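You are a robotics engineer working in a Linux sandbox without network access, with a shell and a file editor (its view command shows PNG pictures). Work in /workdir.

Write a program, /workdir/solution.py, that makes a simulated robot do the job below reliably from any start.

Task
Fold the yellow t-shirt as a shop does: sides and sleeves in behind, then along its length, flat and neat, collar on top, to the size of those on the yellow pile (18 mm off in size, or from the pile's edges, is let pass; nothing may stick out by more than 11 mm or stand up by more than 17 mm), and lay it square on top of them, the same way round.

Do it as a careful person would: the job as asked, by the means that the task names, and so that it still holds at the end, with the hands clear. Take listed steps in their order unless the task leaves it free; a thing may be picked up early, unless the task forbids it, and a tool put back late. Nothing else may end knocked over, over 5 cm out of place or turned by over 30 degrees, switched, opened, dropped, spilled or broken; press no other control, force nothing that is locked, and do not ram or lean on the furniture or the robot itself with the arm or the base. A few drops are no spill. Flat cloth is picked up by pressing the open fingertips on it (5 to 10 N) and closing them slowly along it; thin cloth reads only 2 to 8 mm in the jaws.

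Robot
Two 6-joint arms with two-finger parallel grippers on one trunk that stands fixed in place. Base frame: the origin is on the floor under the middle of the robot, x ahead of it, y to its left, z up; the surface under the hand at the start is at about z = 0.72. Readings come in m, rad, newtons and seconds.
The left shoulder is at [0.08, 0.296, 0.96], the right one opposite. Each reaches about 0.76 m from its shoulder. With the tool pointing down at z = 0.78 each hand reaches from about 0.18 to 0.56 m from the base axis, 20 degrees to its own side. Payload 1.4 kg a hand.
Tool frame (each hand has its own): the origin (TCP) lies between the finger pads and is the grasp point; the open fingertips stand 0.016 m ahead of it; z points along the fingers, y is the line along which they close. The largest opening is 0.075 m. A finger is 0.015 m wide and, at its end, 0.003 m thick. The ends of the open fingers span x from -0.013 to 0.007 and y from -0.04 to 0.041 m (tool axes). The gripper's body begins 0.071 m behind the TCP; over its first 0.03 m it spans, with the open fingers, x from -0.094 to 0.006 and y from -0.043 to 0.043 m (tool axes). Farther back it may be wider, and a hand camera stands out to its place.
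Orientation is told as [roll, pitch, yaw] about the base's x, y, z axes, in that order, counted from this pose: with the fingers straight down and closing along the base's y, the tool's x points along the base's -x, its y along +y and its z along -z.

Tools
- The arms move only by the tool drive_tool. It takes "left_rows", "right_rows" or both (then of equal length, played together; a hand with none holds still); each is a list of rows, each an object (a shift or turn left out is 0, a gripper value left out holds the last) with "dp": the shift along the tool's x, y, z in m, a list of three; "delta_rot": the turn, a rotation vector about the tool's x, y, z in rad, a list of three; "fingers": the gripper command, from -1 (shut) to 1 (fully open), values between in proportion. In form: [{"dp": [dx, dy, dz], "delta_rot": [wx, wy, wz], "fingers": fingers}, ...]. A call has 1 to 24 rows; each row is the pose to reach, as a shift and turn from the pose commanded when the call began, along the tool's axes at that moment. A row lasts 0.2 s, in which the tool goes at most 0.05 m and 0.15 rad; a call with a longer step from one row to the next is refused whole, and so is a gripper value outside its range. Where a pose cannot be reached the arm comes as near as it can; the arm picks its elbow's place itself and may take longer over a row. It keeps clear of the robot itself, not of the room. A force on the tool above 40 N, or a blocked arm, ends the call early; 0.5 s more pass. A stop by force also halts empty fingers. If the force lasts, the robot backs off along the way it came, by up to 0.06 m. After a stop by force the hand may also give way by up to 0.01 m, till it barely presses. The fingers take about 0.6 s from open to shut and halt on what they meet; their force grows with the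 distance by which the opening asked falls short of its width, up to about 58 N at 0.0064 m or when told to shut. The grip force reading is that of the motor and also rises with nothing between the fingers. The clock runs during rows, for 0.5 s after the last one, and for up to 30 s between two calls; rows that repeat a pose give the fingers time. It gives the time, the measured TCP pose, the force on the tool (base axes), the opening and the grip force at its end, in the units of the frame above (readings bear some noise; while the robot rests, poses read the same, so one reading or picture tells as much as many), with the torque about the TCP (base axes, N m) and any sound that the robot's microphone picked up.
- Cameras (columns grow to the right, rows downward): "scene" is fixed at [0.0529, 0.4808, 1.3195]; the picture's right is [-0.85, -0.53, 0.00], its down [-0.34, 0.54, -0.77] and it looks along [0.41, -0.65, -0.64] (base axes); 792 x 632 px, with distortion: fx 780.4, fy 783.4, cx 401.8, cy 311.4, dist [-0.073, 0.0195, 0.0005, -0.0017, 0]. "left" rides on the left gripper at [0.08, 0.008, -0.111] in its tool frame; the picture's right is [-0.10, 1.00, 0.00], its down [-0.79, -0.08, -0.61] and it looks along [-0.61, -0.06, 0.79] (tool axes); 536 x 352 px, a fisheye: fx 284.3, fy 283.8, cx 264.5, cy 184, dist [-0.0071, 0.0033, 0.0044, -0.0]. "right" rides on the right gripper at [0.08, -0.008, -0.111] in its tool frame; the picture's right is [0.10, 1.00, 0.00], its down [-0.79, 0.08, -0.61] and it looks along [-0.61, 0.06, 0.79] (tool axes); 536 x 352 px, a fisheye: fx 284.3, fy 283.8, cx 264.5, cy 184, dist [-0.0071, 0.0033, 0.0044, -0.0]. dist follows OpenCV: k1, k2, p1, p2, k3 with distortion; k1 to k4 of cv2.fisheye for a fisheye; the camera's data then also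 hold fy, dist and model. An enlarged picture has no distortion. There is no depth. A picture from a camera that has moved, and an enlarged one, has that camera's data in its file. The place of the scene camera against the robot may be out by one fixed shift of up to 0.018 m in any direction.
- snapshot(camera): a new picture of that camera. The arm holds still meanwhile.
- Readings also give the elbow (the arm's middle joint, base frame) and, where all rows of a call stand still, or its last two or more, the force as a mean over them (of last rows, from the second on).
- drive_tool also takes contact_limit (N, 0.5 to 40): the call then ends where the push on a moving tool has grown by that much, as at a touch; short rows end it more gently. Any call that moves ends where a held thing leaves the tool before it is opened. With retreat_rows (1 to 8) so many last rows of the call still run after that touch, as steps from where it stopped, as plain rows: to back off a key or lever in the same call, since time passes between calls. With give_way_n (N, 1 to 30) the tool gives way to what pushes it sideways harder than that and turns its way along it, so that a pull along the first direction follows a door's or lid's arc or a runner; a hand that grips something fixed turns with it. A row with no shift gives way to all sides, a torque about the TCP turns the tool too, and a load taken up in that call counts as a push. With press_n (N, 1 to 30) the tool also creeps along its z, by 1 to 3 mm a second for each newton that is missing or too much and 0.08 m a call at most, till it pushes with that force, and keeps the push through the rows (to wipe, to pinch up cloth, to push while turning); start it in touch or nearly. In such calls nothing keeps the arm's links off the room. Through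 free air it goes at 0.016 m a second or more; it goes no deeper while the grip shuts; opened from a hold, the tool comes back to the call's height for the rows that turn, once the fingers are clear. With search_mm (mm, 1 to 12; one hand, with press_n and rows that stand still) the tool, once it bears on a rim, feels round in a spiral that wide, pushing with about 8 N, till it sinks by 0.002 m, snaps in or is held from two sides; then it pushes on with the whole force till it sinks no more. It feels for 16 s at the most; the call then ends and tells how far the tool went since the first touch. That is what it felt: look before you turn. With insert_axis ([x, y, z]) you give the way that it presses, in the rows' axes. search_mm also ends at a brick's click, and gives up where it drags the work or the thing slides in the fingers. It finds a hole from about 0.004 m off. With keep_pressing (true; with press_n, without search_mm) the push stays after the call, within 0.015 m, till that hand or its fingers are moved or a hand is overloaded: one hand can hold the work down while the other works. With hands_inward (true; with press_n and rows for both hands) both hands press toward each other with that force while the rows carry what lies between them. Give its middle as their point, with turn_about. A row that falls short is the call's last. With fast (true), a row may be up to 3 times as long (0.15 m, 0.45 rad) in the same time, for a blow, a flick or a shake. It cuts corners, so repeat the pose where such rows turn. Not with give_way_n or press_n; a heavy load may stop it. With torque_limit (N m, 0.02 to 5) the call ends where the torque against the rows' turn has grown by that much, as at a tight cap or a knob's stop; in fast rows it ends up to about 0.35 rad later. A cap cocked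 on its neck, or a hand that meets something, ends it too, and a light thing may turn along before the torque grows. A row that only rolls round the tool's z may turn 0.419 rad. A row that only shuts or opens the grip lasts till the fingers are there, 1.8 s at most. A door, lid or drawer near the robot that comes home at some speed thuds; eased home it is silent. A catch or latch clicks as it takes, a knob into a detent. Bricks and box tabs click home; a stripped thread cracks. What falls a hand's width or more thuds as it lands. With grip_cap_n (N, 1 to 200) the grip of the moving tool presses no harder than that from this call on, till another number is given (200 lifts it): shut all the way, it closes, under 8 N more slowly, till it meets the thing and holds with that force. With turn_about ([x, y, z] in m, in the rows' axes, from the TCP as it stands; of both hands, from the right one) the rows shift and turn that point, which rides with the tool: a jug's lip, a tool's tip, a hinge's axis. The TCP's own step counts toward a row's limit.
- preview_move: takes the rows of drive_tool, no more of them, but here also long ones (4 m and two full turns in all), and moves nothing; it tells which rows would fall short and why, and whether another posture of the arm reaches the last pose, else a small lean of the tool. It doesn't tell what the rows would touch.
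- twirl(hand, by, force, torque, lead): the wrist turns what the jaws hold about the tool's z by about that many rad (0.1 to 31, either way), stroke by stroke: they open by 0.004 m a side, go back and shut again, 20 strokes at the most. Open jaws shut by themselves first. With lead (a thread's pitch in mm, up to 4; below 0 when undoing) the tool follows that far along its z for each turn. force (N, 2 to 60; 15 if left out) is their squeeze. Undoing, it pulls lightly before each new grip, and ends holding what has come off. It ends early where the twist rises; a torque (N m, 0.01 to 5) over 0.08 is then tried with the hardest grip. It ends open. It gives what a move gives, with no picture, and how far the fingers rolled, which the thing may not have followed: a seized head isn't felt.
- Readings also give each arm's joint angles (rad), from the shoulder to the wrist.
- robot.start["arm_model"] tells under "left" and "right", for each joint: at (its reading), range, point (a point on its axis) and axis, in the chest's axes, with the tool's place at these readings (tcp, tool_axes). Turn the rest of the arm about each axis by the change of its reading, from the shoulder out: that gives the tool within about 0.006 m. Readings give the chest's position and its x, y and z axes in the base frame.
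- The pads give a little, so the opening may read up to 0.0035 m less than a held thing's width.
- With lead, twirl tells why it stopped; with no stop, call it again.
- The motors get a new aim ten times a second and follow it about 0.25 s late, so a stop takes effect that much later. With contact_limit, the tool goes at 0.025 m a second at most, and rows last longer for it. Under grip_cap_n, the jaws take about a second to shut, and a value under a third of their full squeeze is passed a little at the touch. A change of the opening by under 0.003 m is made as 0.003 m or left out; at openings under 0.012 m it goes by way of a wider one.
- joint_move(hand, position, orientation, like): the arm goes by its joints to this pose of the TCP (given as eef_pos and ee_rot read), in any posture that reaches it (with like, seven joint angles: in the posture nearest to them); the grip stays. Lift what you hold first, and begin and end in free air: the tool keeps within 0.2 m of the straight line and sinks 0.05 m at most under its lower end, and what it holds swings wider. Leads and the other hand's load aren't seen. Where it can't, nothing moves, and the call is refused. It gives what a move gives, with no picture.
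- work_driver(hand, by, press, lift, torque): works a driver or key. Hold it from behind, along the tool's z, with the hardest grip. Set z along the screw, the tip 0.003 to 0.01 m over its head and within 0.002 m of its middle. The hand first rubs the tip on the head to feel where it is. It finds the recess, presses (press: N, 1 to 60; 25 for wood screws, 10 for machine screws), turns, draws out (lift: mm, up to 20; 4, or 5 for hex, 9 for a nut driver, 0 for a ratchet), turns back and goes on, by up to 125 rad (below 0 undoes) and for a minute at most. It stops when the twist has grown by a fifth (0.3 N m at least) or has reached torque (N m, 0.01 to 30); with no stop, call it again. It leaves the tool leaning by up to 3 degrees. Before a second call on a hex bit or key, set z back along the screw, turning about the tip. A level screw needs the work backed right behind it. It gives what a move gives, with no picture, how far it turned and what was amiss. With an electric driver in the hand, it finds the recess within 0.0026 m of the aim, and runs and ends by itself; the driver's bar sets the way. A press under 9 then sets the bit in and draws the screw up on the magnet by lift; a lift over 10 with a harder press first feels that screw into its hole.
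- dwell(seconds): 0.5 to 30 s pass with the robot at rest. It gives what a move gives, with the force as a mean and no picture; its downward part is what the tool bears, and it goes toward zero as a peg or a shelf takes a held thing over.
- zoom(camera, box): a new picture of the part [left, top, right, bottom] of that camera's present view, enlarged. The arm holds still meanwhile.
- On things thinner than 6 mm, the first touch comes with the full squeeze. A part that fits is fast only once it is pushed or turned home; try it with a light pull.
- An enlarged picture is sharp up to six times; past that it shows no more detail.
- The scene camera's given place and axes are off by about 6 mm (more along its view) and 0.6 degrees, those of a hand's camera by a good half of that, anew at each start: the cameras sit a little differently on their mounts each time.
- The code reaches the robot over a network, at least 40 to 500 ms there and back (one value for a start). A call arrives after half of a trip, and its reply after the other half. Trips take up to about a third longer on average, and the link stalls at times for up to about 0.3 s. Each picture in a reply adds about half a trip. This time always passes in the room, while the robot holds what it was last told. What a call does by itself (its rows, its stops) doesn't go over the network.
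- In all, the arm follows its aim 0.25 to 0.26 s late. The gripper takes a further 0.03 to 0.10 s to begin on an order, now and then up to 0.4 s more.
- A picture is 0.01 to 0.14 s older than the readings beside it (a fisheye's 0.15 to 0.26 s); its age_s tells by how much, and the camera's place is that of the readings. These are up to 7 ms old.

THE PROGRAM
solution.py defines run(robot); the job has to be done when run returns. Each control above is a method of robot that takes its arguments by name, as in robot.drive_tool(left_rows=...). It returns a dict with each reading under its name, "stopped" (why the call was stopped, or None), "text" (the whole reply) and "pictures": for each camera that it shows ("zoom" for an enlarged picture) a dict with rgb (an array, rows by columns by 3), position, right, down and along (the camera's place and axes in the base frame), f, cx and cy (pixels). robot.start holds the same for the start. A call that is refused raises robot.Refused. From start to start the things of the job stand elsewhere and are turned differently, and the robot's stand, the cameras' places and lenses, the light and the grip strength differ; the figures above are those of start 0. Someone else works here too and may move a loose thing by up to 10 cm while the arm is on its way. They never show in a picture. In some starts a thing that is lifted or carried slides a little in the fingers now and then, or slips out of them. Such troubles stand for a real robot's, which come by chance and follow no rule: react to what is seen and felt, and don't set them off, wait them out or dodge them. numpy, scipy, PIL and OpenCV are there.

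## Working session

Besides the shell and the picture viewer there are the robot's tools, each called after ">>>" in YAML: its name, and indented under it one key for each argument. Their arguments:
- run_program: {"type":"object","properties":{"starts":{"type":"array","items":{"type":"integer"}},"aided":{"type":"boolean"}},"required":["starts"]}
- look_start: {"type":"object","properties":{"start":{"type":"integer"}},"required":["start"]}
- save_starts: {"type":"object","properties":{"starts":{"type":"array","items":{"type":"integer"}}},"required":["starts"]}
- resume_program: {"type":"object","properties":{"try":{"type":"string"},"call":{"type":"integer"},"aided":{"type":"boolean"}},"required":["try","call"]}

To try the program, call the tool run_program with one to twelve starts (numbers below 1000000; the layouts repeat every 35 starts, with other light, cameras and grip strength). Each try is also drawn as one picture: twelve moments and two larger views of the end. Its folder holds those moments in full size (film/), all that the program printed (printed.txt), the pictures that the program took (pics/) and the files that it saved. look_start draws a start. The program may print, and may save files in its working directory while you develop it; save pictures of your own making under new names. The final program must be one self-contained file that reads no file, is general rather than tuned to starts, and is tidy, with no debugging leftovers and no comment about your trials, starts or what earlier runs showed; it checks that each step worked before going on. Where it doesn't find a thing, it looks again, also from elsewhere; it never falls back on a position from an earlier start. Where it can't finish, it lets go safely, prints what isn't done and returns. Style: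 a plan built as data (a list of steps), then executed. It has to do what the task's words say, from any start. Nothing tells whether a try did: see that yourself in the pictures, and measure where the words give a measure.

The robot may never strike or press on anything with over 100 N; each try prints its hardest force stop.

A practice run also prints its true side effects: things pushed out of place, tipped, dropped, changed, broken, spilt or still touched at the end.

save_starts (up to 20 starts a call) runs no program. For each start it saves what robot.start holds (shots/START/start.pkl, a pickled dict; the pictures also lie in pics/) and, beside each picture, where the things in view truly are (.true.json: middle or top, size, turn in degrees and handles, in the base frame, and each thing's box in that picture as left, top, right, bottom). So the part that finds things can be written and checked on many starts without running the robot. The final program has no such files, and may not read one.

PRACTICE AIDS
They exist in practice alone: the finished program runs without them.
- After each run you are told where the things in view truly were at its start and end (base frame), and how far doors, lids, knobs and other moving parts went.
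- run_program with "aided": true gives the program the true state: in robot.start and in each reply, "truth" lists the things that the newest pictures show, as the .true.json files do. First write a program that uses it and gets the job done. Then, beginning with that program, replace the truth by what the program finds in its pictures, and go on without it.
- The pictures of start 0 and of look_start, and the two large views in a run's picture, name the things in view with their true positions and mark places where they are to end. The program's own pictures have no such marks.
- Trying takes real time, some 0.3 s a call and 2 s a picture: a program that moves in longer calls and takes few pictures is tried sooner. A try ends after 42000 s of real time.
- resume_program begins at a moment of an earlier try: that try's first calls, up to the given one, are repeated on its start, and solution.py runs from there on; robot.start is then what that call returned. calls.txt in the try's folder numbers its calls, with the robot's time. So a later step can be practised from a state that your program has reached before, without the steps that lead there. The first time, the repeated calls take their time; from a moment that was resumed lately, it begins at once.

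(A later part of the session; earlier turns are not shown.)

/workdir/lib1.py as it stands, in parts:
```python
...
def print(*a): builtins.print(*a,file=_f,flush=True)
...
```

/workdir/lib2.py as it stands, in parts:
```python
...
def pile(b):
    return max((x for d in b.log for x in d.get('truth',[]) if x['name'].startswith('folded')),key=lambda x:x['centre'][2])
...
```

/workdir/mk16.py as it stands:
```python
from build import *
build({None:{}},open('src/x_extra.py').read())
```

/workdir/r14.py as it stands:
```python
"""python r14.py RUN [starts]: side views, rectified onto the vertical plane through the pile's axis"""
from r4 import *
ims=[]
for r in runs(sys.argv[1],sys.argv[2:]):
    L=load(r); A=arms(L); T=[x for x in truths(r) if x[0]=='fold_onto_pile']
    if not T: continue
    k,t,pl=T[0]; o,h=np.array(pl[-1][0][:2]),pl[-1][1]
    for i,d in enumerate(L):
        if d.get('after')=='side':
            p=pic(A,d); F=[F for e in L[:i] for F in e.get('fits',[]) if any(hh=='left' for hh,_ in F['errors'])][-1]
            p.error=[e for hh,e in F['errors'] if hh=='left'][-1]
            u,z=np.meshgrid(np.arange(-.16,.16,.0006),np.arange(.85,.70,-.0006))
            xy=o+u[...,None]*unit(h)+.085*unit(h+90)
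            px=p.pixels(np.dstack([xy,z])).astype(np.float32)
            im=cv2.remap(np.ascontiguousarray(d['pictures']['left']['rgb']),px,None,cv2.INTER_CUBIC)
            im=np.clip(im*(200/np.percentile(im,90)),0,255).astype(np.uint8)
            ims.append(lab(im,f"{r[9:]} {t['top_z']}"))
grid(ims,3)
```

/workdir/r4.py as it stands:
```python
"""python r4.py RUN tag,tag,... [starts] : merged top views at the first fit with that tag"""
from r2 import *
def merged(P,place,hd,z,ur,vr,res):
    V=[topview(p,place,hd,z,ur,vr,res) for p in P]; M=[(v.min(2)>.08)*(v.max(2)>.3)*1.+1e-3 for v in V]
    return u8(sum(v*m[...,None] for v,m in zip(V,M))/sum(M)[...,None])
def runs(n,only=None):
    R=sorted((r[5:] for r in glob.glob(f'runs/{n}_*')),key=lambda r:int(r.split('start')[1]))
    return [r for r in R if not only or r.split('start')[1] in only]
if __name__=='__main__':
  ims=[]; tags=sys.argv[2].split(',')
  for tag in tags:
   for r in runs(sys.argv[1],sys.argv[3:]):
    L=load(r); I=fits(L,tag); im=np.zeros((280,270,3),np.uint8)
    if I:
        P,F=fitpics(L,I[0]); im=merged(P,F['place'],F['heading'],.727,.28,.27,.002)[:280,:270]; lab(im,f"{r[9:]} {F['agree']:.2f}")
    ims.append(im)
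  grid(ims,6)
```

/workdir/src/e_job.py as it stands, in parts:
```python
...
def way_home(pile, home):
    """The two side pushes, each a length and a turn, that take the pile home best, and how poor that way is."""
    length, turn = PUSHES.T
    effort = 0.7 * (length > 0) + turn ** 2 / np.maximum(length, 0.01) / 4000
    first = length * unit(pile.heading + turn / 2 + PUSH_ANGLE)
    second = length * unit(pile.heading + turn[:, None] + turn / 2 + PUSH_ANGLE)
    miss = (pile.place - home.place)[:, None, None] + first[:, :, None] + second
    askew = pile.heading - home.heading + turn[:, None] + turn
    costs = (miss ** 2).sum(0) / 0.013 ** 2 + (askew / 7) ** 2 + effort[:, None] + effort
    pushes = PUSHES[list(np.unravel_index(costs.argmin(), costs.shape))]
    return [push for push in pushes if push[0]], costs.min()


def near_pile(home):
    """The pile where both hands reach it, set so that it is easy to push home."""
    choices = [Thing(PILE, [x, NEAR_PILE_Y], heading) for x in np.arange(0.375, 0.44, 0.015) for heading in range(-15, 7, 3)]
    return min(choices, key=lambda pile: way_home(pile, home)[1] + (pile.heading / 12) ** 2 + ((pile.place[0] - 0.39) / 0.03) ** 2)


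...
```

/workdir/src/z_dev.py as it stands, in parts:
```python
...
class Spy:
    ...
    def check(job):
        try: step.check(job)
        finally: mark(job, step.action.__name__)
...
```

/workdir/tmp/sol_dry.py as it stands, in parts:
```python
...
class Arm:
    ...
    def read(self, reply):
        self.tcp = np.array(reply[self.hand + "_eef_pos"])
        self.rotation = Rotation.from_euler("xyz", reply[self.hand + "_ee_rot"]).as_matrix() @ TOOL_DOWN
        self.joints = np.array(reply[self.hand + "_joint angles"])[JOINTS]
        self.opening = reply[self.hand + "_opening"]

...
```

```bash
cd /workdir; python - <<'EOF'
s=open('src/e_job.py').read()
def rep(a,b):
    global s
    assert s.count(a)==1,a
    s=s.replace(a,b)
rep("0.013 ** 2 + (askew / 7)","0.011 ** 2 + (askew / 9)")
rep("np.arange(0.375, 0.44, 0.015)","np.arange(0.366, 0.44, 0.012)")
rep("((pile.place[0] - 0.39) / 0.03) ** 2","((pile.place[0] - 0.395) / 0.03) ** 2")
open('src/e_job.py','w').write(s)
EOF
python -c "import d3; d3.check({s:{} for s in (34,16,22,33,7,12)})"; python mk16.py; python -c "
S=[1049,1066,1090,1107,1153,1155,1218,1228,1290,1302,1338,1391]; print([s%35 for s in S])"
```

```text
34 34 clock 153 cpu 3.4 []
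     ORI right return_pile/push_pile/move/follow/<genexpr>/_aims 20 [ 4.30e-01 -7.00e-02  8.60e-01  7.95e+01 -1.50e+01  0.00e+00]
16 16 clock 153 cpu 3.5 []
22 22 clock 155 cpu 2.6 []
     ORI left turn_shirt/turn/slide/move/follow/<genexpr>/_aims 13 [  0.58   0.18   0.8  -44.15   0.     0.  ]
     ORI left turn_shirt/turn/slide/press/move/follow/<genexpr>/_aims 12 [  0.58   0.18   0.79 -44.15   0.     0.  ]
     ORI left turn_shirt/turn/slide/follow/<genexpr>/_aims 10 [  0.58   0.19   0.73 -43.03   0.     0.  ]
33 33 clock 137 cpu 2.3 []
     ORI left turn_shirt/turn/slide/move/follow/<genexpr>/_aims 12 [  0.59   0.26   0.8  -45.16   0.     0.  ]
     ORI left turn_shirt/turn/slide/press/move/follow/<genexpr>/_aims 12 [  0.59   0.26   0.79 -45.16   0.     0.  ]
     ORI left turn_shirt/turn/slide/follow/<genexpr>/_aims 10 [  0.59   0.26   0.73 -44.13   0.     0.  ]
7 7 clock 137 cpu 2.3 []
     ORI left turn_shirt/turn/slide/move/follow/<genexpr>/_aims 16 [  0.61   0.28   0.8  -43.44   0.     0.  ]
     ORI left turn_shirt/turn/slide/press/move/follow/<genexpr>/_aims 15 [  0.61   0.28   0.79 -43.44   0.     0.  ]
     ORI left turn_shirt/turn/slide/follow/<genexpr>/_aims 13 [  0.61   0.29   0.73 -42.33   0.     0.  ]
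     ORI right turn_shirt/turn/slide/move/follow/<genexpr>/_aims 10 [ 0.5  -0.03  0.8  13.    0.    0.  ]
     ORI right side_is_in_reach/find_shirt/find/move/follow/<genexpr>/_aims 9 [ 0.5  -0.04  0.8  13.16  0.    0.  ]
12 12 clock 158 cpu 2.7 []
     ORI left turn_shirt/turn/slide/move/follow/<genexpr>/_aims 10 [  0.55   0.15   0.8  -36.92   0.     0.  ]
     ORI left turn_shirt/turn/slide/press/move/follow/<genexpr>/_aims 10 [  0.55   0.15   0.79 -36.92   0.     0.  ]
[34, 16, 5, 22, 33, 0, 28, 3, 30, 7, 8, 26]
```

>>> run_program:
  starts: [1049,1066,1090,1107,1153,1155,1218,1228,1290,1302,1338,1391]
  aided: true

```text
start 1049: the program ran to its end; ended at 196 s after 119 calls; force stops 2, the hardest at 47 N; side effects: ht pile was pushed out of place; picture: runs/036_start1049/film.png
truly, at the start (base frame, m): yellow t-shirt middle [0.439, 0.097, 0.722], its own corners (two of the hem, then the upper outer ends) [[0.173, 0.27, 0.722], [0.187, -0.095, 0.723], [0.576, -0.172, 0.723], [0.555, 0.376, 0.723]], the middle of its top edge [0.663, 0.106, 0.722], 100% lying open; folded yellow t-shirt middle [0.316, -0.333, 0.772], turned -96.0 degrees; folded yellow t-shirt middle [0.325, -0.34, 0.751], turned -95.0 degrees; folded yellow t-shirt middle [0.319, -0.336, 0.73], turned -98.0 degrees; red tape gun middle [0.364, 0.514, 0.749], turned 10.0 degrees
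truly, at the end (base frame, m): yellow t-shirt middle [0.414, -0.258, 0.796], its own corners (two of the hem, then the upper outer ends) [[0.531, -0.174, 0.784], [0.489, -0.294, 0.784], [0.454, -0.259, 0.787], [0.46, -0.296, 0.809]], the middle of its top edge [0.532, -0.272, 0.775], 27% lying open; folded yellow t-shirt middle [0.413, -0.238, 0.772], turned -103.0 degrees; red tape gun middle [0.364, 0.514, 0.749], turned 10.0 degrees; folded yellow t-shirt middle [0.415, -0.246, 0.751], turned -103.0 degrees; folded yellow t-shirt middle [0.405, -0.237, 0.73], turned -105.0 degrees
truly, parts that move: brown carton right top flap turns from 90 (shut) to 0 (open) degrees: -0 at the start, -0 to -0 on the way, -0 at the end
Not done: fold the shirt along its length, square on the pile (a move was stopped: stopped in row 2 (left hand): the arm was blocked (arm near the other arm); the commanded pose is now the measured one).
Not done: push the pile back to its place (the pile is not to be seen).

start 1066: the program ran to its end; ended at 216 s after 116 calls; force stops 0; side effects: none; picture: runs/036_start1066/film.png
truly, at the start (base frame, m): yellow t-shirt middle [0.458, 0.095, 0.722], its own corners (two of the hem, then the upper outer ends) [[0.199, 0.278, 0.722], [0.198, -0.087, 0.723], [0.584, -0.18, 0.722], [0.585, 0.369, 0.723]], the middle of its top edge [0.682, 0.094, 0.722], 100% lying open; folded yellow t-shirt middle [0.355, -0.312, 0.772], turned -74.0 degrees; folded yellow t-shirt middle [0.367, -0.307, 0.751], turned -73.0 degrees; red tape gun middle [0.364, 0.564, 0.749], turned 10.0 degrees; folded yellow t-shirt middle [0.36, -0.303, 0.73], turned -75.0 degrees
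truly, at the end (base frame, m): yellow t-shirt middle [0.352, -0.324, 0.795], its own corners (two of the hem, then the upper outer ends) [[0.389, -0.246, 0.808], [0.437, -0.325, 0.786], [0.427, -0.287, 0.783], [0.416, -0.301, 0.798]], the middle of its top edge [0.478, -0.292, 0.783], 30% lying open; folded yellow t-shirt middle [0.358, -0.317, 0.772], turned -72.0 degrees; folded yellow t-shirt middle [0.37, -0.316, 0.751], turned -70.0 degrees; folded yellow t-shirt middle [0.363, -0.311, 0.73], turned -72.0 degrees; red tape gun middle [0.364, 0.564, 0.749], turned 10.0 degrees

start 1090: the program ran to its end; ended at 176 s after 104 calls; force stops 0; side effects: none; picture: runs/036_start1090/film.png
truly, at the start (base frame, m): yellow t-shirt middle [0.42, -0.006, 0.722], its own corners (two of the hem, then the upper outer ends) [[0.163, 0.18, 0.722], [0.158, -0.185, 0.723], [0.543, -0.282, 0.723], [0.551, 0.266, 0.723]], the middle of its top edge [0.644, -0.01, 0.722], 100% lying open; folded yellow t-shirt middle [0.328, -0.399, 0.772], turned -76.0 degrees; folded yellow t-shirt middle [0.34, -0.393, 0.751], turned -75.0 degrees; folded yellow t-shirt middle [0.333, -0.389, 0.73], turned -78.0 degrees
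truly, at the end (base frame, m): yellow t-shirt middle [0.334, -0.408, 0.795], its own corners (two of the hem, then the upper outer ends) [[0.432, -0.359, 0.787], [0.451, -0.453, 0.787], [0.403, -0.42, 0.793], [0.381, -0.446, 0.806]], the middle of its top edge [0.456, -0.39, 0.782], 29% lying open; folded yellow t-shirt middle [0.337, -0.406, 0.772], turned -84.0 degrees; folded yellow t-shirt middle [0.35, -0.401, 0.751], turned -82.0 degrees; folded yellow t-shirt middle [0.344, -0.399, 0.73], turned -85.0 degrees; red tape gun middle [0.364, 0.464, 0.749], turned 10.0 degrees

start 1107: the program ran to its end; ended at 189 s after 114 calls; force stops 0; side effects: ht tee is still touched; picture: runs/036_start1107/film.png
truly, at the start (base frame, m): yellow t-shirt middle [0.483, 0.021, 0.722], its own corners (two of the hem, then the upper outer ends) [[0.237, 0.222, 0.722], [0.211, -0.142, 0.723], [0.589, -0.262, 0.723], [0.63, 0.285, 0.723]], the middle of its top edge [0.706, 0.005, 0.722], 100% lying open; folded yellow t-shirt middle [0.315, -0.384, 0.772], turned -100.0 degrees; folded yellow t-shirt middle [0.323, -0.394, 0.751], turned -99.0 degrees; folded yellow t-shirt middle [0.318, -0.389, 0.73], turned -101.0 degrees; red tape gun middle [0.364, 0.464, 0.749], turned 10.0 degrees
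truly, at the end (base frame, m): yellow t-shirt middle [0.284, -0.371, 0.795], its own corners (two of the hem, then the upper outer ends) [[0.365, -0.371, 0.785], [0.365, -0.435, 0.796], [0.341, -0.369, 0.787], [0.307, -0.443, 0.804]], the middle of its top edge [0.402, -0.428, 0.781], 28% lying open; folded yellow t-shirt middle [0.293, -0.37, 0.772], turned -108.0 degrees; folded yellow t-shirt middle [0.3, -0.379, 0.751], turned -106.0 degrees; folded yellow t-shirt middle [0.296, -0.371, 0.73], turned -109.0 degrees; red tape gun middle [0.364, 0.464, 0.749], turned 10.0 degrees
truly, parts that move: brown carton right top flap turns from 90 (shut) to 0 (open) degrees: -0 at the start, -0 to -0 on the way, -0 at the end
Not done: fold the shirt along its length, square on the pile (the shirt with its sides in is not to be seen).

start 1153: the program ran to its end; ended at 158 s after 98 calls; force stops 0; side effects: none; picture: runs/036_start1153/film.png
truly, at the start (base frame, m): yellow t-shirt middle [0.492, 0.098, 0.722], its own corners (two of the hem, then the upper outer ends) [[0.25, 0.303, 0.722], [0.217, -0.06, 0.723], [0.594, -0.187, 0.723], [0.643, 0.36, 0.723]], the middle of its top edge [0.715, 0.078, 0.722], 100% lying open; folded yellow t-shirt middle [0.353, -0.329, 0.772], turned -87.0 degrees; folded yellow t-shirt middle [0.366, -0.326, 0.751], turned -85.0 degrees; folded yellow t-shirt middle [0.359, -0.323, 0.73], turned -88.0 degrees
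truly, at the end (base frame, m): yellow t-shirt middle [0.345, -0.332, 0.793], its own corners (two of the hem, then the upper outer ends) [[0.457, -0.279, 0.784], [0.442, -0.381, 0.793], [0.405, -0.363, 0.788], [0.414, -0.335, 0.787]], the middle of its top edge [0.471, -0.335, 0.783], 31% lying open; folded yellow t-shirt middle [0.353, -0.329, 0.772], turned -91.0 degrees; folded yellow t-shirt middle [0.362, -0.332, 0.751], turned -90.0 degrees; folded yellow t-shirt middle [0.356, -0.329, 0.73], turned -93.0 degrees; red tape gun middle [0.414, 0.514, 0.749], turned 10.0 degrees
truly, parts that move: brown carton right top flap turns from 90 (shut) to 0 (open) degrees: -0 at the start, -0 to -0 on the way, -0 at the end; brown carton right wall turns from 90 (shut) to 0 (open) degrees: 2 at the start, 2 to 2 on the way, 2 at the end

start 1155: the program ran to its end; ended at 189 s after 113 calls; force stops 1, the hardest at 40 N; side effects: none; picture: runs/036_start1155/film.png
truly, at the start (base frame, m): yellow t-shirt middle [0.469, 0.071, 0.722], its own corners (two of the hem, then the upper outer ends) [[0.225, 0.273, 0.722], [0.196, -0.09, 0.723], [0.574, -0.212, 0.723], [0.617, 0.335, 0.723]], the middle of its top edge [0.692, 0.053, 0.722], 100% lying open; folded yellow t-shirt middle [0.345, -0.345, 0.772], turned -93.0 degrees; folded yellow t-shirt middle [0.353, -0.349, 0.751], turned -92.0 degrees; folded yellow t-shirt middle [0.348, -0.345, 0.73], turned -95.0 degrees; red tape gun middle [0.364, 0.514, 0.749], turned 10.0 degrees
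truly, at the end (base frame, m): yellow t-shirt middle [0.346, -0.337, 0.795], its own corners (two of the hem, then the upper outer ends) [[0.43, -0.305, 0.789], [0.422, -0.378, 0.788], [0.403, -0.339, 0.794], [0.397, -0.39, 0.808]], the middle of its top edge [0.473, -0.354, 0.784], 30% lying open; folded yellow t-shirt middle [0.357, -0.339, 0.772], turned -100.0 degrees; folded yellow t-shirt middle [0.366, -0.349, 0.751], turned -99.0 degrees; folded yellow t-shirt middle [0.361, -0.345, 0.73], turned -101.0 degrees; red tape gun middle [0.364, 0.514, 0.749], turned 10.0 degrees

start 1218: the program ran to its end; ended at 203 s after 104 calls; force stops 0; side effects: none; picture: runs/036_start1218/film.png
truly, at the start (base frame, m): yellow t-shirt middle [0.487, 0.04, 0.722], its own corners (two of the hem, then the upper outer ends) [[0.252, 0.253, 0.722], [0.206, -0.109, 0.723], [0.578, -0.248, 0.723], [0.647, 0.296, 0.723]], the middle of its top edge [0.709, 0.011, 0.722], 100% lying open; folded yellow t-shirt middle [0.314, -0.41, 0.772], turned -96.0 degrees; folded yellow t-shirt middle [0.322, -0.417, 0.751], turned -95.0 degrees; red tape gun middle [0.364, 0.464, 0.749], turned 10.0 degrees; folded yellow t-shirt middle [0.317, -0.413, 0.73], turned -97.0 degrees
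truly, at the end (base frame, m): yellow t-shirt middle [0.31, -0.412, 0.796], its own corners (two of the hem, then the upper outer ends) [[0.406, -0.392, 0.797], [0.388, -0.449, 0.791], [0.365, -0.442, 0.804], [0.348, -0.461, 0.812]], the middle of its top edge [0.433, -0.436, 0.779], 29% lying open; folded yellow t-shirt middle [0.313, -0.41, 0.772], turned -101.0 degrees; folded yellow t-shirt middle [0.321, -0.423, 0.751], turned -100.0 degrees; folded yellow t-shirt middle [0.316, -0.417, 0.73], turned -103.0 degrees; red tape gun middle [0.364, 0.464, 0.749], turned 10.0 degrees

start 1228: the program ran to its end; ended at 185 s after 106 calls; force stops 0; side effects: none; picture: runs/036_start1228/film.png
truly, at the start (base frame, m): yellow t-shirt middle [0.506, -0.073, 0.722], its own corners (two of the hem, then the upper outer ends) [[0.275, 0.144, 0.722], [0.223, -0.217, 0.723], [0.593, -0.363, 0.723], [0.67, 0.18, 0.723]], the middle of its top edge [0.728, -0.105, 0.722], 100% lying open; red tape gun middle [0.414, 0.364, 0.749], turned 10.0 degrees
truly, at the end (base frame, m): yellow t-shirt middle [0.48, -0.543, 0.795], its own corners (two of the hem, then the upper outer ends) [[0.559, -0.488, 0.792], [0.563, -0.558, 0.8], [0.549, -0.537, 0.792], [0.537, -0.555, 0.808]], the middle of its top edge [0.601, -0.511, 0.778], 31% lying open; red tape gun middle [0.414, 0.364, 0.749], turned 10.0 degrees; folded yellow t-shirt middle [0.483, -0.547, 0.772], turned -82.0 degrees; folded yellow t-shirt middle [0.498, -0.541, 0.751], turned -80.0 degrees; folded yellow t-shirt middle [0.49, -0.529, 0.73], turned -80.0 degrees; brown carton right bottom flap middle [0.308, 0.595, 0.724], turned to -0.0 degrees (shut 90.0, open 0.0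); brown carton right wall middle [0.39, 0.595, 0.724], turned to 2.0 degrees (shut 90.0, open 0.0); brown carton back bottom flap middle [0.304, 0.63, 0.731], turned to 0.0 degrees (shut 90.0, open 0.0); brown carton back wall middle [0.39, 0.63, 0.731], turned to 178.0 degrees (shut 90.0, open 0.0); brown carton back top flap middle [0.477, 0.63, 0.731], turned to 0.0 degrees (shut 90.0, open 0.0)
truly, parts that move: brown carton right wall turns from 90 (shut) to 0 (open) degrees: 2 at the start, 2 to 2 on the way, 2 at the end; brown carton right bottom flap turns from 90 (shut) to 0 (open) degrees: -0 at the start, -0 to -0 on the way, -0 at the end; brown carton right top flap turns from 90 (shut) to 0 (open) degrees: -0 at the start, -0 to -0 on the way, -0 at the end; brown carton back bottom flap turns from 90 (shut) to 0 (open) degrees: 0 at the start, 0 to 0 on the way, 0 at the end; brown carton back wall turns from 90 (shut) to 0 (open) degrees: 178 at the start, 178 to 178 on the way, 178 at the end; brown carton back top flap turns from 90 (shut) to 0 (open) degrees: 0 at the start, 0 to 0 on the way, 0 at the end

start 1290: the program ran to its end; ended at 178 s after 104 calls; force stops 0; side effects: none; picture: runs/036_start1290/film.png
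truly, at the start (base frame, m): yellow t-shirt middle [0.475, -0.042, 0.722], its own corners (two of the hem, then the upper outer ends) [[0.227, 0.157, 0.722], [0.204, -0.207, 0.723], [0.584, -0.324, 0.723], [0.619, 0.224, 0.723]], the middle of its top edge [0.699, -0.056, 0.722], 100% lying open; folded yellow t-shirt middle [0.396, -0.445, 0.772], turned -106.0 degrees; folded yellow t-shirt middle [0.404, -0.456, 0.751], turned -105.0 degrees; red tape gun middle [0.414, 0.414, 0.749], turned 10.0 degrees; folded yellow t-shirt middle [0.4, -0.447, 0.73], turned -107.0 degrees
truly, at the end (base frame, m): yellow t-shirt middle [0.397, -0.449, 0.799], its own corners (two of the hem, then the upper outer ends) [[0.465, -0.458, 0.787], [0.45, -0.49, 0.796], [0.437, -0.488, 0.799], [0.427, -0.507, 0.818]], the middle of its top edge [0.518, -0.472, 0.784], 27% lying open; folded yellow t-shirt middle [0.41, -0.447, 0.772], turned -101.0 degrees; folded yellow t-shirt middle [0.418, -0.459, 0.751], turned -100.0 degrees; red tape gun middle [0.414, 0.414, 0.749], turned 10.0 degrees; folded yellow t-shirt middle [0.414, -0.453, 0.73], turned -103.0 degrees; brown carton right bottom flap middle [0.308, 0.645, 0.724], turned to -0.0 degrees (shut 90.0, open 0.0); brown carton right wall middle [0.39, 0.645, 0.724], turned to 2.0 degrees (shut 90.0, open 0.0)
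truly, parts that move: brown carton right top flap turns from 90 (shut) to 0 (open) degrees: -0 at the start, -0 to -0 on the way, -0 at the end; brown carton right wall turns from 90 (shut) to 0 (open) degrees: 2 at the start, 2 to 2 on the way, 2 at the end; brown carton right bottom flap turns from 90 (shut) to 0 (open) degrees: -0 at the start, -0 to -0 on the way, -0 at the end; brown carton back wall turns from 90 (shut) to 0 (open) degrees: 178 at the start, 178 to 178 on the way, 178 at the end

start 1302: the program ran to its end; ended at 165 s after 98 calls; force stops 0; side effects: none; picture: runs/036_start1302/film.png
truly, at the start (base frame, m): yellow t-shirt middle [0.52, 0.118, 0.722], its own corners (two of the hem, then the upper outer ends) [[0.272, 0.316, 0.722], [0.25, -0.048, 0.723], [0.63, -0.163, 0.722], [0.663, 0.385, 0.723]], the middle of its top edge [0.744, 0.105, 0.722], 100% lying open; folded yellow t-shirt middle [0.405, -0.291, 0.772], turned -96.0 degrees; folded yellow t-shirt middle [0.414, -0.297, 0.751], turned -95.0 degrees; folded yellow t-shirt middle [0.408, -0.293, 0.73], turned -98.0 degrees; red tape gun middle [0.414, 0.564, 0.749], turned 10.0 degrees
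truly, at the end (base frame, m): yellow t-shirt middle [0.398, -0.3, 0.795], its own corners (two of the hem, then the upper outer ends) [[0.488, -0.257, 0.785], [0.5, -0.338, 0.791], [0.461, -0.277, 0.789], [0.448, -0.344, 0.797]], the middle of its top edge [0.523, -0.3, 0.783], 28% lying open; folded yellow t-shirt middle [0.404, -0.293, 0.772], turned -89.0 degrees; folded yellow t-shirt middle [0.417, -0.293, 0.751], turned -88.0 degrees; folded yellow t-shirt middle [0.408, -0.29, 0.73], turned -90.0 degrees; red tape gun middle [0.414, 0.564, 0.749], turned 10.0 degrees
truly, parts that move: brown carton right top flap turns from 90 (shut) to 0 (open) degrees: -0 at the start, -0 to -0 on the way, -0 at the end

start 1338: the program ran to its end; ended at 176 s after 104 calls; force stops 0; side effects: none; picture: runs/036_start1338/film.png
truly, at the start (base frame, m): yellow t-shirt middle [0.539, 0.093, 0.722], its own corners (two of the hem, then the upper outer ends) [[0.281, 0.278, 0.722], [0.277, -0.087, 0.723], [0.663, -0.183, 0.723], [0.669, 0.366, 0.723]], the middle of its top edge [0.763, 0.09, 0.722], 100% lying open; folded yellow t-shirt middle [0.352, -0.369, 0.772], turned -87.0 degrees; folded yellow t-shirt middle [0.365, -0.366, 0.751], turned -86.0 degrees; folded yellow t-shirt middle [0.358, -0.363, 0.73], turned -88.0 degrees; red tape gun middle [0.414, 0.514, 0.749], turned 10.0 degrees
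truly, at the end (base frame, m): yellow t-shirt middle [0.357, -0.378, 0.795], its own corners (two of the hem, then the upper outer ends) [[0.467, -0.315, 0.788], [0.479, -0.408, 0.788], [0.398, -0.385, 0.794], [0.424, -0.416, 0.796]], the middle of its top edge [0.48, -0.393, 0.788], 27% lying open; folded yellow t-shirt middle [0.363, -0.379, 0.772], turned -89.0 degrees; folded yellow t-shirt middle [0.376, -0.38, 0.751], turned -88.0 degrees; folded yellow t-shirt middle [0.367, -0.377, 0.73], turned -91.0 degrees; red tape gun middle [0.414, 0.514, 0.749], turned 10.0 degrees
truly, parts that move: brown carton right top flap turns from 90 (shut) to 0 (open) degrees: -0 at the start, -0 to -0 on the way, -0 at the end

start 1391: the program ran to its end; ended at 191 s after 104 calls; force stops 0; side effects: none; picture: runs/036_start1391/film.png
truly, at the start (base frame, m): yellow t-shirt middle [0.481, 0.152, 0.722], its own corners (two of the hem, then the upper outer ends) [[0.219, 0.331, 0.722], [0.224, -0.034, 0.723], [0.612, -0.121, 0.723], [0.604, 0.428, 0.723]], the middle of its top edge [0.705, 0.155, 0.722], 100% lying open; folded yellow t-shirt middle [0.482, -0.344, 0.772], turned -86.0 degrees; folded yellow t-shirt middle [0.495, -0.34, 0.751], turned -85.0 degrees; folded yellow t-shirt middle [0.489, -0.338, 0.73], turned -88.0 degrees
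truly, at the end (base frame, m): yellow t-shirt middle [0.5, -0.355, 0.795], its own corners (two of the hem, then the upper outer ends) [[0.569, -0.311, 0.788], [0.597, -0.359, 0.791], [0.546, -0.332, 0.794], [0.572, -0.376, 0.806]], the middle of its top edge [0.625, -0.336, 0.78], 30% lying open; folded yellow t-shirt middle [0.502, -0.353, 0.772], turned -78.0 degrees; folded yellow t-shirt middle [0.515, -0.348, 0.751], turned -77.0 degrees; folded yellow t-shirt middle [0.508, -0.342, 0.73], turned -79.0 degrees; red tape gun middle [0.414, 0.564, 0.749], turned 10.0 degrees
truly, parts that move: brown carton right top flap turns from 90 (shut) to 0 (open) degrees: -0 at the start, -0 to -0 on the way, -0 at the end
```

```bash
cd /workdir; python r7.py 036; cp v/m.jpg v/a.jpg; python r14.py 036 >/dev/null; cp v/m.jpg v/b.jpg; for s in 1049 1107 1155; do echo ==== $s; awk '/fold_onto_pile/{f=1} f' runs/036_start$s/log.txt | grep -v TRUTH | cut -c1-200 | head -58; done
```

```text
1049 [] jaws [(6.2, 6.4)] ['a move was stopped: stopped in row 4 (right hand): t', 'a move was stopped: stopped in row 4 (right hand): t', 'the left hand does not get where it should']
    strip (-233  -99) ( 233 -103) ( 238   91) (-224  118) own (-233   57) (-232  -38) ( 132   33) ( 138  -55) 0.742
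1066 [] jaws [(6.3, 6.5)] []
    strip (-227 -112) ( 232 -100) ( 234  101) (-221   96) own (-228   46) (-232  -40) ( 152   61) ( 144  -43) 0.742
    laid  (-124  -87) ( 100 -131) ( 107   97) (-109   94) own (  50   57  26) (  72  -32   4) (  74    7   1) (  60   -2  16) ( 122  -13   0) 0.822 W 182 229 mid 3 -16 pile [3, 10] -7
1090 [] jaws [(6.5, 5.4)] []
    strip (-230 -109) ( 240  -94) ( 232  102) (-228   98) own (-233   37) (-233  -32) ( 151   64) ( 142  -52) 0.737
    laid  (-104  -92) ( 112 -111) ( 109  106) (-109  101) own ( 100   35   5) ( 108  -59   5) (  63  -22  11) (  39  -46  24) ( 120    2   0) 0.817 W 194 217 mid 4 -2 pile [3, 10] -13
1107 [] jaws [(5.1, 6.8)] ['a move was stopped: stopped in row 4 (right hand): t', 'the left hand does not get where it should', 'the left hand does not get where it should']
    strip (-232 -103) ( 242  -84) ( 233  100) (-223   99) own (-231   38) (-235  -35) ( 141   49) ( 142  -57) 0.742
1153 [] jaws [(6.9, 6.9)] []
    strip (-237 -107) ( 231 -103) ( 234  100) (-226  105) own (-227   38) (-235  -49) ( 138   44) ( 142  -42) 0.74
    laid  (-111 -110) ( 107 -112) (  98  121) (-115   96) own ( 103   52   2) (  91  -50  11) (  53  -32   6) (  61   -4   5) ( 117   -2   1) 0.815 W 206 234 mid -7 4 pile [3, 9] -9
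1155 [] jaws [(5.5, 6.2)] ['a move was stopped: stopped in row 1 (right hand): t']
    strip (-234  -99) ( 233 -102) ( 236   93) (-225  105) own (-232   48) (-232  -27) ( 156   52) ( 138  -58) 0.739
    laid  (-121  -96) ( 111 -110) ( 110  104) (-122   90) own (  65   45   7) (  70  -28   6) (  45    7  12) (  47  -44  26) ( 116    4   2) 0.816 W 187 215 mid -2 -3 pile [3, 10] -9
1218 [] jaws [(6.5, 6.5)] []
    strip (-234 -105) ( 236 -103) ( 233  101) (-229  105) own (-233   44) (-231  -31) ( 147   48) ( 145  -48) 0.738
    laid  (-104 -105) ( 123 -102) ( 115  107) (-111   92) own (  88   36  15) (  81  -22   9) (  57  -20  22) (  44  -42  30) ( 122   -1  -3) 0.819 W 198 209 mid -6 2 pile [4, 10] -12
1228 [] jaws [(6.9, 5.9)] []
    strip (-227 -104) ( 240  -84) ( 229  101) (-228  102) own (-232   37) (-230  -46) ( 135   27) ( 147  -45) 0.743
    laid  (-104 -106) ( 105 -114) ( 104  125) (-121   93) own (  83   46   9) (  77  -23  18) (  66    0  10) (  51  -16  26) ( 122   17  -4) 0.817 W 200 239 mid -6 5 pile [4, 13] 0
1290 [] jaws [(6.2, 6.4)] []
    strip (-235  -91) ( 235 -105) ( 236   91) (-225  114) own (-233   53) (-231  -19) ( 155   48) ( 138  -61) 0.738
    laid  (-112 -105) ( 111  -94) ( 108   95) (-115   93) own (  56    0   6) (  47  -34  14) (  34  -34  17) (  28  -55  35) ( 109   -2   2) 0.828 W 198 190 mid -6 0 pile [3, 11] 1
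1302 [] jaws [(6.2, 6.2)] []
    strip (-234  -97) ( 230 -102) ( 237   94) (-226  107) own (-233   42) (-233  -29) ( 145   53) ( 135  -62) 0.74
    laid  (-115  -98) ( 107 -117) ( 108  104) (-110   92) own (  84   34   3) (  94  -47   9) (  57   14   7) (  42  -52  14) ( 119   -9   1) 0.819 W 191 221 mid -2 -6 pile [3, 12] 0
1338 [] jaws [(5.8, 6.7)] []
    strip (-233 -110) ( 243  -85) ( 228  100) (-231   84) own (-233   28) (-238  -45) ( 119   64) ( 153  -57) 0.745
    laid  (-111  -95) ( 112 -100) ( 104  106) (-119   83) own ( 104   62   6) ( 115  -31   6) (  34   -6  12) (  60  -37  14) ( 115  -16   6) 0.815 W 178 206 mid -6 3 pile [3, 9] -7
1391 [] jaws [(6.6, 5.9)] []
    strip (-235 -102) ( 239  -93) ( 237   94) (-224  105) own (-230   35) (-236  -36) ( 130   47) ( 146  -62) 0.739
    laid  (-112  -96) ( 117 -110) ( 114  110) (-114   93) own (  73   27   6) (  91  -26  10) (  47   11  12) (  63  -37  24) ( 123  -11  -2) 0.815 W 190 221 mid -1 0 pile [7, 13] 7
==== 1049
69 fold_onto_pile/move/follow 21 t=113.4 real=2039 
      l [ 0.3524 -0.1235  0.9087] off [-1.6  1.7  0.7] F [-2.7, 3.8, -0.7] 0.0599
      r [ 0.3114 -0.2911  0.9094] off [-1.2 -1.   1.4] F [-1.8, 0.5, -1.1] 0.0596
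  FIT 71 PILE [ 0.3678 -0.2076] -14.9 [] 93 0.93 cpu 0.02
72 fold_onto_pile/move/follow 15 t=117.8 real=2059 
      l [0.436  0.1967 0.8591] off [ 2.6 -1.1 -3.9] F [-1.5, -1.3, -0.9] 0.0599
      r [0.4308 0.028  0.8643] off [1.8 0.2 1.3] F [-2.9, -2.6, 0.1] 0.0596
  FIT 74 STRIP [0.441  0.1131] -0.9 [  3  16  -4   9  -2   1  -4  -2  -1 -11   6 -15   2   3] 176 0.99 cpu 0.02
75 fold_onto_pile/move/follow 6 t=120.2 real=2071 
      l [0.4319 0.1802 0.7733] off [-2.3 -0.3  0.3] F [0.9, -0.1, 0.3] 0.0599
      r [0.4312 0.0451 0.7739] off [-0.5 -0.4  0.9] F [-0.9, -0.4, 1.0] 0.0596
76 fold_onto_pile/pinch/pinch/press/move/follow 4 t=121.8 real=2094 
      l [0.4345 0.1786 0.7325] off [ 0.3 -2.  -0.5] F [0.4, -0.3, 1.6] 0.0599
      r [0.4306 0.0461 0.7321] off [-1.   0.5 -0.9] F [-0.1, -0.2, 1.3] 0.0596
78 fold_onto_pile/pinch/pinch/press 4 t=123.5 real=2198 
      l [0.434  0.1779 0.7275] off [-0.1 -2.6 -5.5] F [-2.4, 1.7, 13.7] 0.0599
      r [0.4304 0.0468 0.7214] off [ -1.2   1.2 -11.6] F [-2.4, -2.9, 13.1] 0.0596
80 fold_onto_pile/pinch/pinch 2 t=134.5 real=3312 
      l [0.4386 0.1736 0.7278] off [ 4.4 -6.9 -5.2] F [0.3, 2.0, 13.1] 0.0062
      r [0.4351 0.0545 0.7209] off [  3.4   8.9 -12.1] F [-1.0, -1.3, 14.6] 0.0064
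82 fold_onto_pile/carry/carry/follow 4 t=136.3 real=3438 
      l [0.4285 0.1827 0.7965] off [-5.6  2.2 -6.5] F [2.4, -0.9, -2.0] 0.005
      r [0.4262 0.0418 0.7919] off [ -5.4  -3.8 -11.1] F [2.4, 2.2, -1.3] 0.0064
84 fold_onto_pile/carry/carry/follow 22 t=141.8 real=3741 
      l [ 0.5101 -0.1821  1.0636] off [-2.3 -0.7  0.6] F [0.9, -1.2, 1.3] 0.005
      r [ 0.479  -0.3128  1.0617] off [ 1.4 -1.  -1.3] F [-2.6, 2.3, -1.4] 0.0062
86 fold_onto_pile/carry/carry/follow 10 t=144.8 real=3912 
      l [ 0.3888 -0.1484  0.8995] off [ 3.  -0.7 -1.5] F [2.5, -3.4, -1.0] 0.005
      r [ 0.3528 -0.2788  0.9009] off [ 1.8 -0.6 -0.1] F [2.6, 0.7, -0.3] 0.0062
88 fold_onto_pile/carry/carry/follow 10 t=147.9 real=4059 
      l [ 0.2901 -0.1252  0.8021] off [ 8.7 -5.3  8.1] F [1.5, -0.6, 2.5] 0.005
      r [ 0.2518 -0.2487  0.7966] off [5.1 1.7 2.6] F [-0.4, -1.0, 0.5] 0.0062
90 fold_onto_pile/release/follow 5 t=149.6 real=4128 stopped in row 4 (right hand): the arm was blocked (arm near the robot's body); the commanded pose is now the measured one
      l [ 0.2834 -0.1193  0.7961] off [  4.9   2.8 -71. ] F [0.0, -0.7, -0.4] 0.04
      r [ 0.2479 -0.2489  0.7961] off [  7.7  -3.4 -65.5] F [-0.8, -0.8, 1.6] 0.04
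TROUBLE a move was stopped: stopped in row 4 (right hand): the arm was blocked (arm near the robot's body); the commanded pose is now the measured one
91 let_go/release/follow 5 t=151.1 real=4171 
      l [ 0.2815 -0.1191  0.8212] off [ -1.9   0.2 -39.9] F [0.5, 0.1, -3.3] 0.0398
      r [ 0.2479 -0.2485  0.7995] off [  0.    0.4 -61.7] F [0.9, -0.1, 0.4] 0.04
    >> right hand out of reach, approached as far as the arm can: row 4 (row 4: the arm would meet the robot's body; short by 0.022 m and 0.07 rad)
92 let_go/release/follow 2 t=152.2 real=4189 
      l [ 0.2839 -0.1238  0.7863] off [  0.5  -4.5 -74.8] F [-0.9, 1.6, 6.6] 0.04
TROUBLE the left hand does not get where it should
93 fold_onto_pile/find_shirt/find/move/follow 24 t=153.7 real=4237 
      l [ 0.281  -0.1075  0.7995] off [ -19.  -390.5 -165.5] F [-0.9, 3.2, 1.6] 0.075
      r [ 0.2597 -0.2507  0.8143] off [ -20.3 -150.7 -150.7] F [5.0, -4.8, 1.5] 0.0745
    >> right hand out of reach, approached as far as the arm can: row 3 (row 3: the arm would meet the robot's body; short by 0.003 m and 0.017 rad)
94 fold_onto_pile/find_shirt/find/move/follow 17 t=155.3 real=4288 
      l [ 0.2932 -0.1636  0.7864] off [  -6.8 -446.6 -178.6] F [-2.5, 9.3, 11.2] 0.075
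    >> left hand out of reach, approached as far as the arm can: row 5 (row 5: the arm would meet the robot's body; short by 0.006 m and 0.0 rad)
TROUBLE the left hand does not get where it should
95 let_go/release/follow 16 t=156.4 real=4328 stopped in row 2 (left hand): the arm was blocked (hand on the other arm); the commanded pose is now the measured one
      l [ 0.3238 -0.1646  0.8049] off [ 30.6  -1.  -46.4] F [0.7, 0.0, 2.2] 0.0451
      r [ 0.2581 -0.2504  0.8128] off [ -1.5   0.2 -66.5] F [0.0, -0.8, 1.4] 0.0395
    >> left hand out of reach, approached as far as the arm can: row 2 (row 2: the arm would meet the other arm; short by 0.0 m and 0.07 rad)
TROUBLE a move was stopped: stopped in row 2 (left hand): the arm was blocked (hand on the other arm); the commanded pose is now the measured one
96 fold_onto_pile/find_shirt/find/move/follow 24 t=157.5 real=4360 stopped in row 2 (left hand): the arm was blocked (arm near the other arm); the commanded pose is now the measured one
      l [ 0.3128 -0.1638  0.7946] off [  12.8 -446.9 -170.4] F [0.6, -2.8, -0.6] 0.075
==== 1107
61 fold_onto_pile/move/follow 21 t=99.8 real=2071 
      l [ 0.3493 -0.125   0.9087] off [2.2 1.7 0.7] F [-3.2, 3.8, -1.5] 0.0601
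      r [ 0.3131 -0.2938  0.9093] off [-0.2 -0.5  1.3] F [-1.1, 0.7, -1.1] 0.0598
  FIT 63 PILE [ 0.3598 -0.2062] -11.8 [] 94 0.93 cpu 0.02
64 fold_onto_pile/move/follow 15 t=103.7 real=2087 
      l [0.4402 0.1987 0.8624] off [-0.8 -1.1 -0.6] F [-1.4, -1.7, 0.0] 0.0601
      r [0.431  0.0306 0.8642] off [0.9 0.5 1.2] F [-5.6, -3.3, -0.9] 0.0598
  FIT 66 STRIP [0.4441 0.1134] -3.5 [ 8  8 -3 -1 -1  1 -6  2 -1 -2  1 -8  2  0] 203 1.0 cpu 0.03
67 fold_onto_pile/move/follow 6 t=105.8 real=2098 
      l [0.4409 0.1831 0.7734] off [0.5 1.1 0.4] F [0.2, 0.5, 0.8] 0.0601
      r [0.4327 0.0467 0.7737] off [-0.2 -0.5  0.7] F [-0.2, 0.0, 1.4] 0.0598
68 fold_onto_pile/pinch/pinch/press/move/follow 4 t=107.2 real=2119 
      l [0.4409 0.1813 0.7325] off [ 0.5 -0.7 -0.5] F [0.0, -0.3, 1.6] 0.0601
      r [0.4322 0.0473 0.7325] off [-0.7  0.1 -0.5] F [-1.2, -0.5, 1.2] 0.0598
70 fold_onto_pile/pinch/pinch/press 4 t=108.8 real=2193 
      l [0.4403 0.1813 0.7234] off [-0.1 -0.7 -9.6] F [-2.0, 2.1, 17.4] 0.0601
      r [0.4319 0.0496 0.7253] off [-1.   2.4 -7.7] F [1.7, -0.7, 12.6] 0.0598
72 fold_onto_pile/pinch/pinch 2 t=115.3 real=2544 
      l [0.4425 0.1773 0.7239] off [ 2.1 -4.7 -9.1] F [-2.9, 0.3, 13.3] 0.0051
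      r [0.4368 0.0559 0.7256] off [ 3.9  8.7 -7.4] F [-0.6, -1.7, 13.0] 0.0068
74 fold_onto_pile/carry/carry/follow 4 t=116.9 real=2654 
      l [0.4369 0.1833 0.7952] off [-3.5  1.3 -7.8] F [1.6, 0.1, -2.0] 0.0051
      r [0.4282 0.0425 0.7916] off [ -4.7  -4.7 -11.4] F [2.6, 2.9, -0.8] 0.0068
76 fold_onto_pile/carry/carry/follow 22 t=122.1 real=3271 
      l [ 0.5009 -0.1712  1.0643] off [-1.9  1.   1.3] F [-3.7, 2.5, -1.4] 0.0051
      r [ 0.4733 -0.3041  1.0607] off [-1.8  0.3 -2.3] F [3.1, -0.5, 1.0] 0.0066
78 fold_onto_pile/carry/carry/follow 10 t=124.9 real=3437 
      l [ 0.3782 -0.1469  0.9004] off [ 3.6 -1.5 -0.6] F [1.8, -2.4, -0.7] 0.0051
      r [ 0.3524 -0.2793  0.9023] off [ 5.5 -1.7  1.3] F [2.2, -0.6, 0.6] 0.0066
  ORI right fold_onto_pile/carry/carry/follow/<genexpr>/_aims 9 [ 0.24 -0.26  0.79 78.17 27.07 24.  ]
80 fold_onto_pile/carry/carry/follow 10 t=127.7 real=3600 
      l [ 0.275  -0.1261  0.8   ] off [ 6.1 -2.8  6. ] F [1.5, -1.6, 1.3] 0.0051
      r [ 0.2476 -0.2564  0.7972] off [ 6.4 -1.   3.2] F [0.2, -0.9, 2.1] 0.0066
82 fold_onto_pile/release/follow 5 t=129.2 real=3707 stopped in row 4 (right hand): the arm was blocked (hand on the robot's body); the commanded pose is now the measured one
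      l [ 0.2692 -0.1227  0.7973] off [  6.    0.9 -67.8] F [0.1, -0.9, 1.3] 0.04
      r [ 0.2418 -0.2562  0.7963] off [  5.9  -2.2 -65.9] F [-0.6, -0.6, 0.4] 0.0396
TROUBLE a move was stopped: stopped in row 4 (right hand): the arm was blocked (hand on the robot's body); the commanded pose is now the measured one
83 let_go/release/follow 5 t=130.6 real=3794 
      l [ 0.2694 -0.1221  0.8211] off [  0.1   0.6 -41.2] F [1.2, -2.7, -2.5] 0.04
      r [ 0.2418 -0.2556  0.7995] off [  0.1   0.5 -61.9] F [0.9, -1.2, -1.6] 0.0396
    >> right hand out of reach, approached as far as the arm can: row 4 (row 4: the arm would meet the robot's body; short by 0.022 m and 0.087 rad)
84 let_go/release/follow 2 t=131.6 real=3830 
      l [ 0.2703 -0.1244  0.7849] off [  1.1  -1.7 -77.4] F [1.4, 0.2, 3.1] 0.04
TROUBLE the left hand does not get where it should
85 fold_onto_pile/find_shirt/find/move/follow 24 t=132.9 real=3910 
      l [ 0.2671 -0.1109  0.799 ] off [ -32.9 -394.3 -166. ] F [2.6, -3.5, -0.8] 0.0748
      r [ 0.2636 -0.2583  0.8144] off [ -16.4 -158.3 -150.6] F [6.2, -3.6, -0.9] 0.0744
    >> right hand out of reach, approached as far as the arm can: row 3 (row 3: the arm would meet the robot's body; short by 0.006 m and 0.052 rad)
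86 fold_onto_pile/find_shirt/find/move/follow 18 t=133.7 real=3942 
      l [ 0.267  -0.1115  0.7985] off [ -33.  -394.8 -166.5] F [0.5, 1.7, 0.5] 0.0748
    >> left hand out of reach, approached as far as the arm can: row 1 (row 1: the arm would meet the robot's body; short by 0.003 m and 0.0 rad)
TROUBLE the left hand does not get where it should
87 let_go/release/follow 16 t=135.7 real=4021 
      l [ 0.2596 -0.0797  0.7837] off [ -7.4  31.8 -79.9] F [-0.5, 8.9, -2.9] 0.0398
      r [ 0.2431 -0.2665  0.7981] off [-20.5  -8.1 -81.3] F [2.3, -7.8, 3.0] 0.0398
    >> left hand out of reach, approached as far as the arm can: row 7 (row 7: the arm would meet the other arm; short by 0.001 m and 0.087 rad)
88 let_go/release/follow 4 t=136.7 real=4065 
      l [ 0.2638 -0.0934  0.7596] off [  -3.2   18.  -103.9] F [0.7, -2.0, 2.1] 0.04
==== 1155
  ORI left fold_onto_pile/move/follow/<genexpr>/_aims 9 [  0.3    0.29   1.03 -15.85   0.22   0.  ]
70 fold_onto_pile/move/follow 21 t=107.6 real=2150 
      l [ 0.3505 -0.1218  0.9074] off [ 3.3  2.  -0.6] F [-3.5, 3.7, -1.6] 0.0596
      r [ 0.3196 -0.2901  0.9082] off [-1.6  1.7  0.2] F [0.7, 1.6, -0.4] 0.0598
  FIT 72 PILE [ 0.3615 -0.2024] -9.0 [] 95 0.93 cpu 0.02
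73 fold_onto_pile/move/follow 14 t=111.4 real=2168 
      l [0.4366 0.2004 0.8618] off [ 0.2  0.2 -1.2] F [-2.3, -0.1, -0.1] 0.0596
      r [0.426  0.0314 0.8652] off [1.  0.9 2.2] F [-5.2, -5.0, -0.7] 0.0598
  FIT 75 STRIP [0.4357 0.1177] -3.7 [  6   8  -3   3   0   2  -2  -3  -5  -3   0 -11   2   4] 208 1.0 cpu 0.02
76 fold_onto_pile/move/follow 6 t=113.4 real=2180 
      l [0.4333 0.1851 0.7738] off [1.4 0.6 0.8] F [-0.1, 0.2, 1.1] 0.0596
      r [0.4225 0.0486 0.7739] off [-1.2 -1.2  0.9] F [0.6, 0.2, 0.6] 0.0598
77 fold_onto_pile/pinch/pinch/press/move/follow 4 t=114.7 real=2210 
      l [0.4312 0.1834 0.7331] off [-0.8 -1.1  0.1] F [0.8, 0.3, 0.7] 0.0596
      r [0.4237 0.0502 0.7313] off [ 0.   0.4 -1.7] F [0.3, -0.1, 1.9] 0.0598
79 fold_onto_pile/pinch/pinch/press 4 t=116.2 real=2304 
      l [0.4315 0.1831 0.7243] off [-0.5 -1.5 -8.7] F [-3.5, 2.0, 15.6] 0.0594
      r [0.4258 0.0522 0.7247] off [ 2.2  2.4 -8.3] F [-2.7, -2.7, 13.4] 0.0596
81 fold_onto_pile/pinch/pinch 2 t=123.1 real=3229 
      l [0.4364 0.1794 0.7246] off [ 4.5 -5.2 -8.4] F [0.2, 0.5, 13.4] 0.0055
      r [0.4309 0.0587 0.7249] off [ 7.2  8.9 -8.1] F [1.3, -0.3, 14.2] 0.0062
83 fold_onto_pile/carry/carry/follow 4 t=124.5 real=3343 
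      l [0.4267 0.1864 0.7949] off [-5.3  1.8 -8.1] F [2.5, -0.8, -1.3] 0.0053
      r [0.4192 0.0437 0.7916] off [ -4.4  -6.1 -11.4] F [2.4, 2.3, -1.0] 0.0062
85 fold_onto_pile/carry/carry/follow 22 t=129.7 real=3600 
      l [ 0.5015 -0.1597  1.0615] off [-1.2  1.8 -1.5] F [-4.0, 4.4, -2.6] 0.0053
      r [ 0.4774 -0.2959  1.0609] off [-4.1 -1.  -2.1] F [-1.4, 1.9, -1.5] 0.0051
87 fold_onto_pile/carry/carry/follow 10 t=132.4 real=3780 
      l [ 0.3783 -0.1418  0.9004] off [ 5.  -0.8 -0.6] F [2.4, -2.3, -0.9] 0.0053
      r [ 0.3585 -0.2746  0.9003] off [ 6.3 -0.3 -0.7] F [1.5, -1.3, 0.3] 0.0051
89 fold_onto_pile/carry/carry/follow 10 t=135.1 real=3957 
      l [ 0.2703 -0.126   0.7986] off [ 3.6 -2.   4.6] F [0.0, 1.9, 0.7] 0.0053
      r [ 0.2538 -0.2557  0.7986] off [8.4 1.6 4.6] F [-0.2, -0.2, 0.0] 0.0051
91 fold_onto_pile/release/follow 5 t=136.8 real=4032 
      l [ 0.2557 -0.1203  0.8588] off [-2.7  3.7 -4.8] F [0.1, -0.6, -2.6] 0.0403
      r [ 0.2354 -0.2514  0.859 ] off [-6.5  2.4 -4.6] F [-0.3, -0.4, -2.3] 0.04
92 fold_onto_pile/move/follow 20 t=141.4 real=4048 
      l [0.3185 0.2975 0.9596] off [-1.5 -2.5 -0.4] F [-2.9, 0.5, -0.5] 0.075
      r [ 0.3055 -0.2674  0.9816] off [ 0.2 -3.3  1.6] F [-2.4, -1.1, -0.9] 0.075
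93 side_view/shirt_is_on_pile/find_pile/find/move/follow 7 t=143.4 real=4055 
      r [ 0.3157 -0.204   0.993 ] off [1.2 0.8 0. ] F [2.4, 0.6, 1.3] 0.075
  FIT 94 ON_PILE [ 0.3627 -0.2102] -9.3 [-4 -2 -3  7 -3 -5 -8  0 17  0] 69 1.0 cpu 0.01
96 side_view/move/follow 21 t=148.4 real=4073 
      l [0.3914 0.0055 0.8013] off [-1.1 -0.2  1.3] F [-2.1, 1.0, 0.1] 0.075
98 side_view/move/follow 21 t=153.3 real=4086 
      l [0.3214 0.3003 0.9589] off [ 1.4  0.3 -1.1] F [1.3, 0.2, 0.7] 0.075
100 return_pile/move/follow 3 t=154.6 real=4092 
      l [0.3198 0.2999 0.9593] off [-0.2 -0.1 -0.7] F [0.0, 0.0, -0.8] 0.075
101 return_pile/push_pile/move/follow 22 t=159.6 real=4104 
      r [ 0.3848 -0.0617  0.8708] off [-1.3 -0.9  0.8] F [-0.5, 0.4, 0.0] 0.075
102 return_pile/push_pile/move/follow 7 t=161.5 real=4109 
      r [ 0.3868 -0.0608  0.7334] off [ 0.7 -0.   0.4] F [-0.5, -1.0, 0.8] 0.075
103 return_pile/push_pile/follow 13 t=164.7 real=4166 
      r [ 0.3872 -0.1757  0.7324] off [ 0.9  3.2 -0.6] F [2.2, 4.7, 3.8] 0.075
104 return_pile/push_pile/follow 7 t=166.8 real=4173 
      r [ 0.3941 -0.1378  0.8703] off [-1.2 -1.3 -2.1] F [-3.6, -3.7, -0.5] 0.075
105 return_pile/find_pile/find/move/follow 22 t=171.8 real=4184 
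      r [ 0.302  -0.2678  0.9939] off [ 0.8 -0.8  0.9] F [1.8, 0.9, 0.7] 0.075
```

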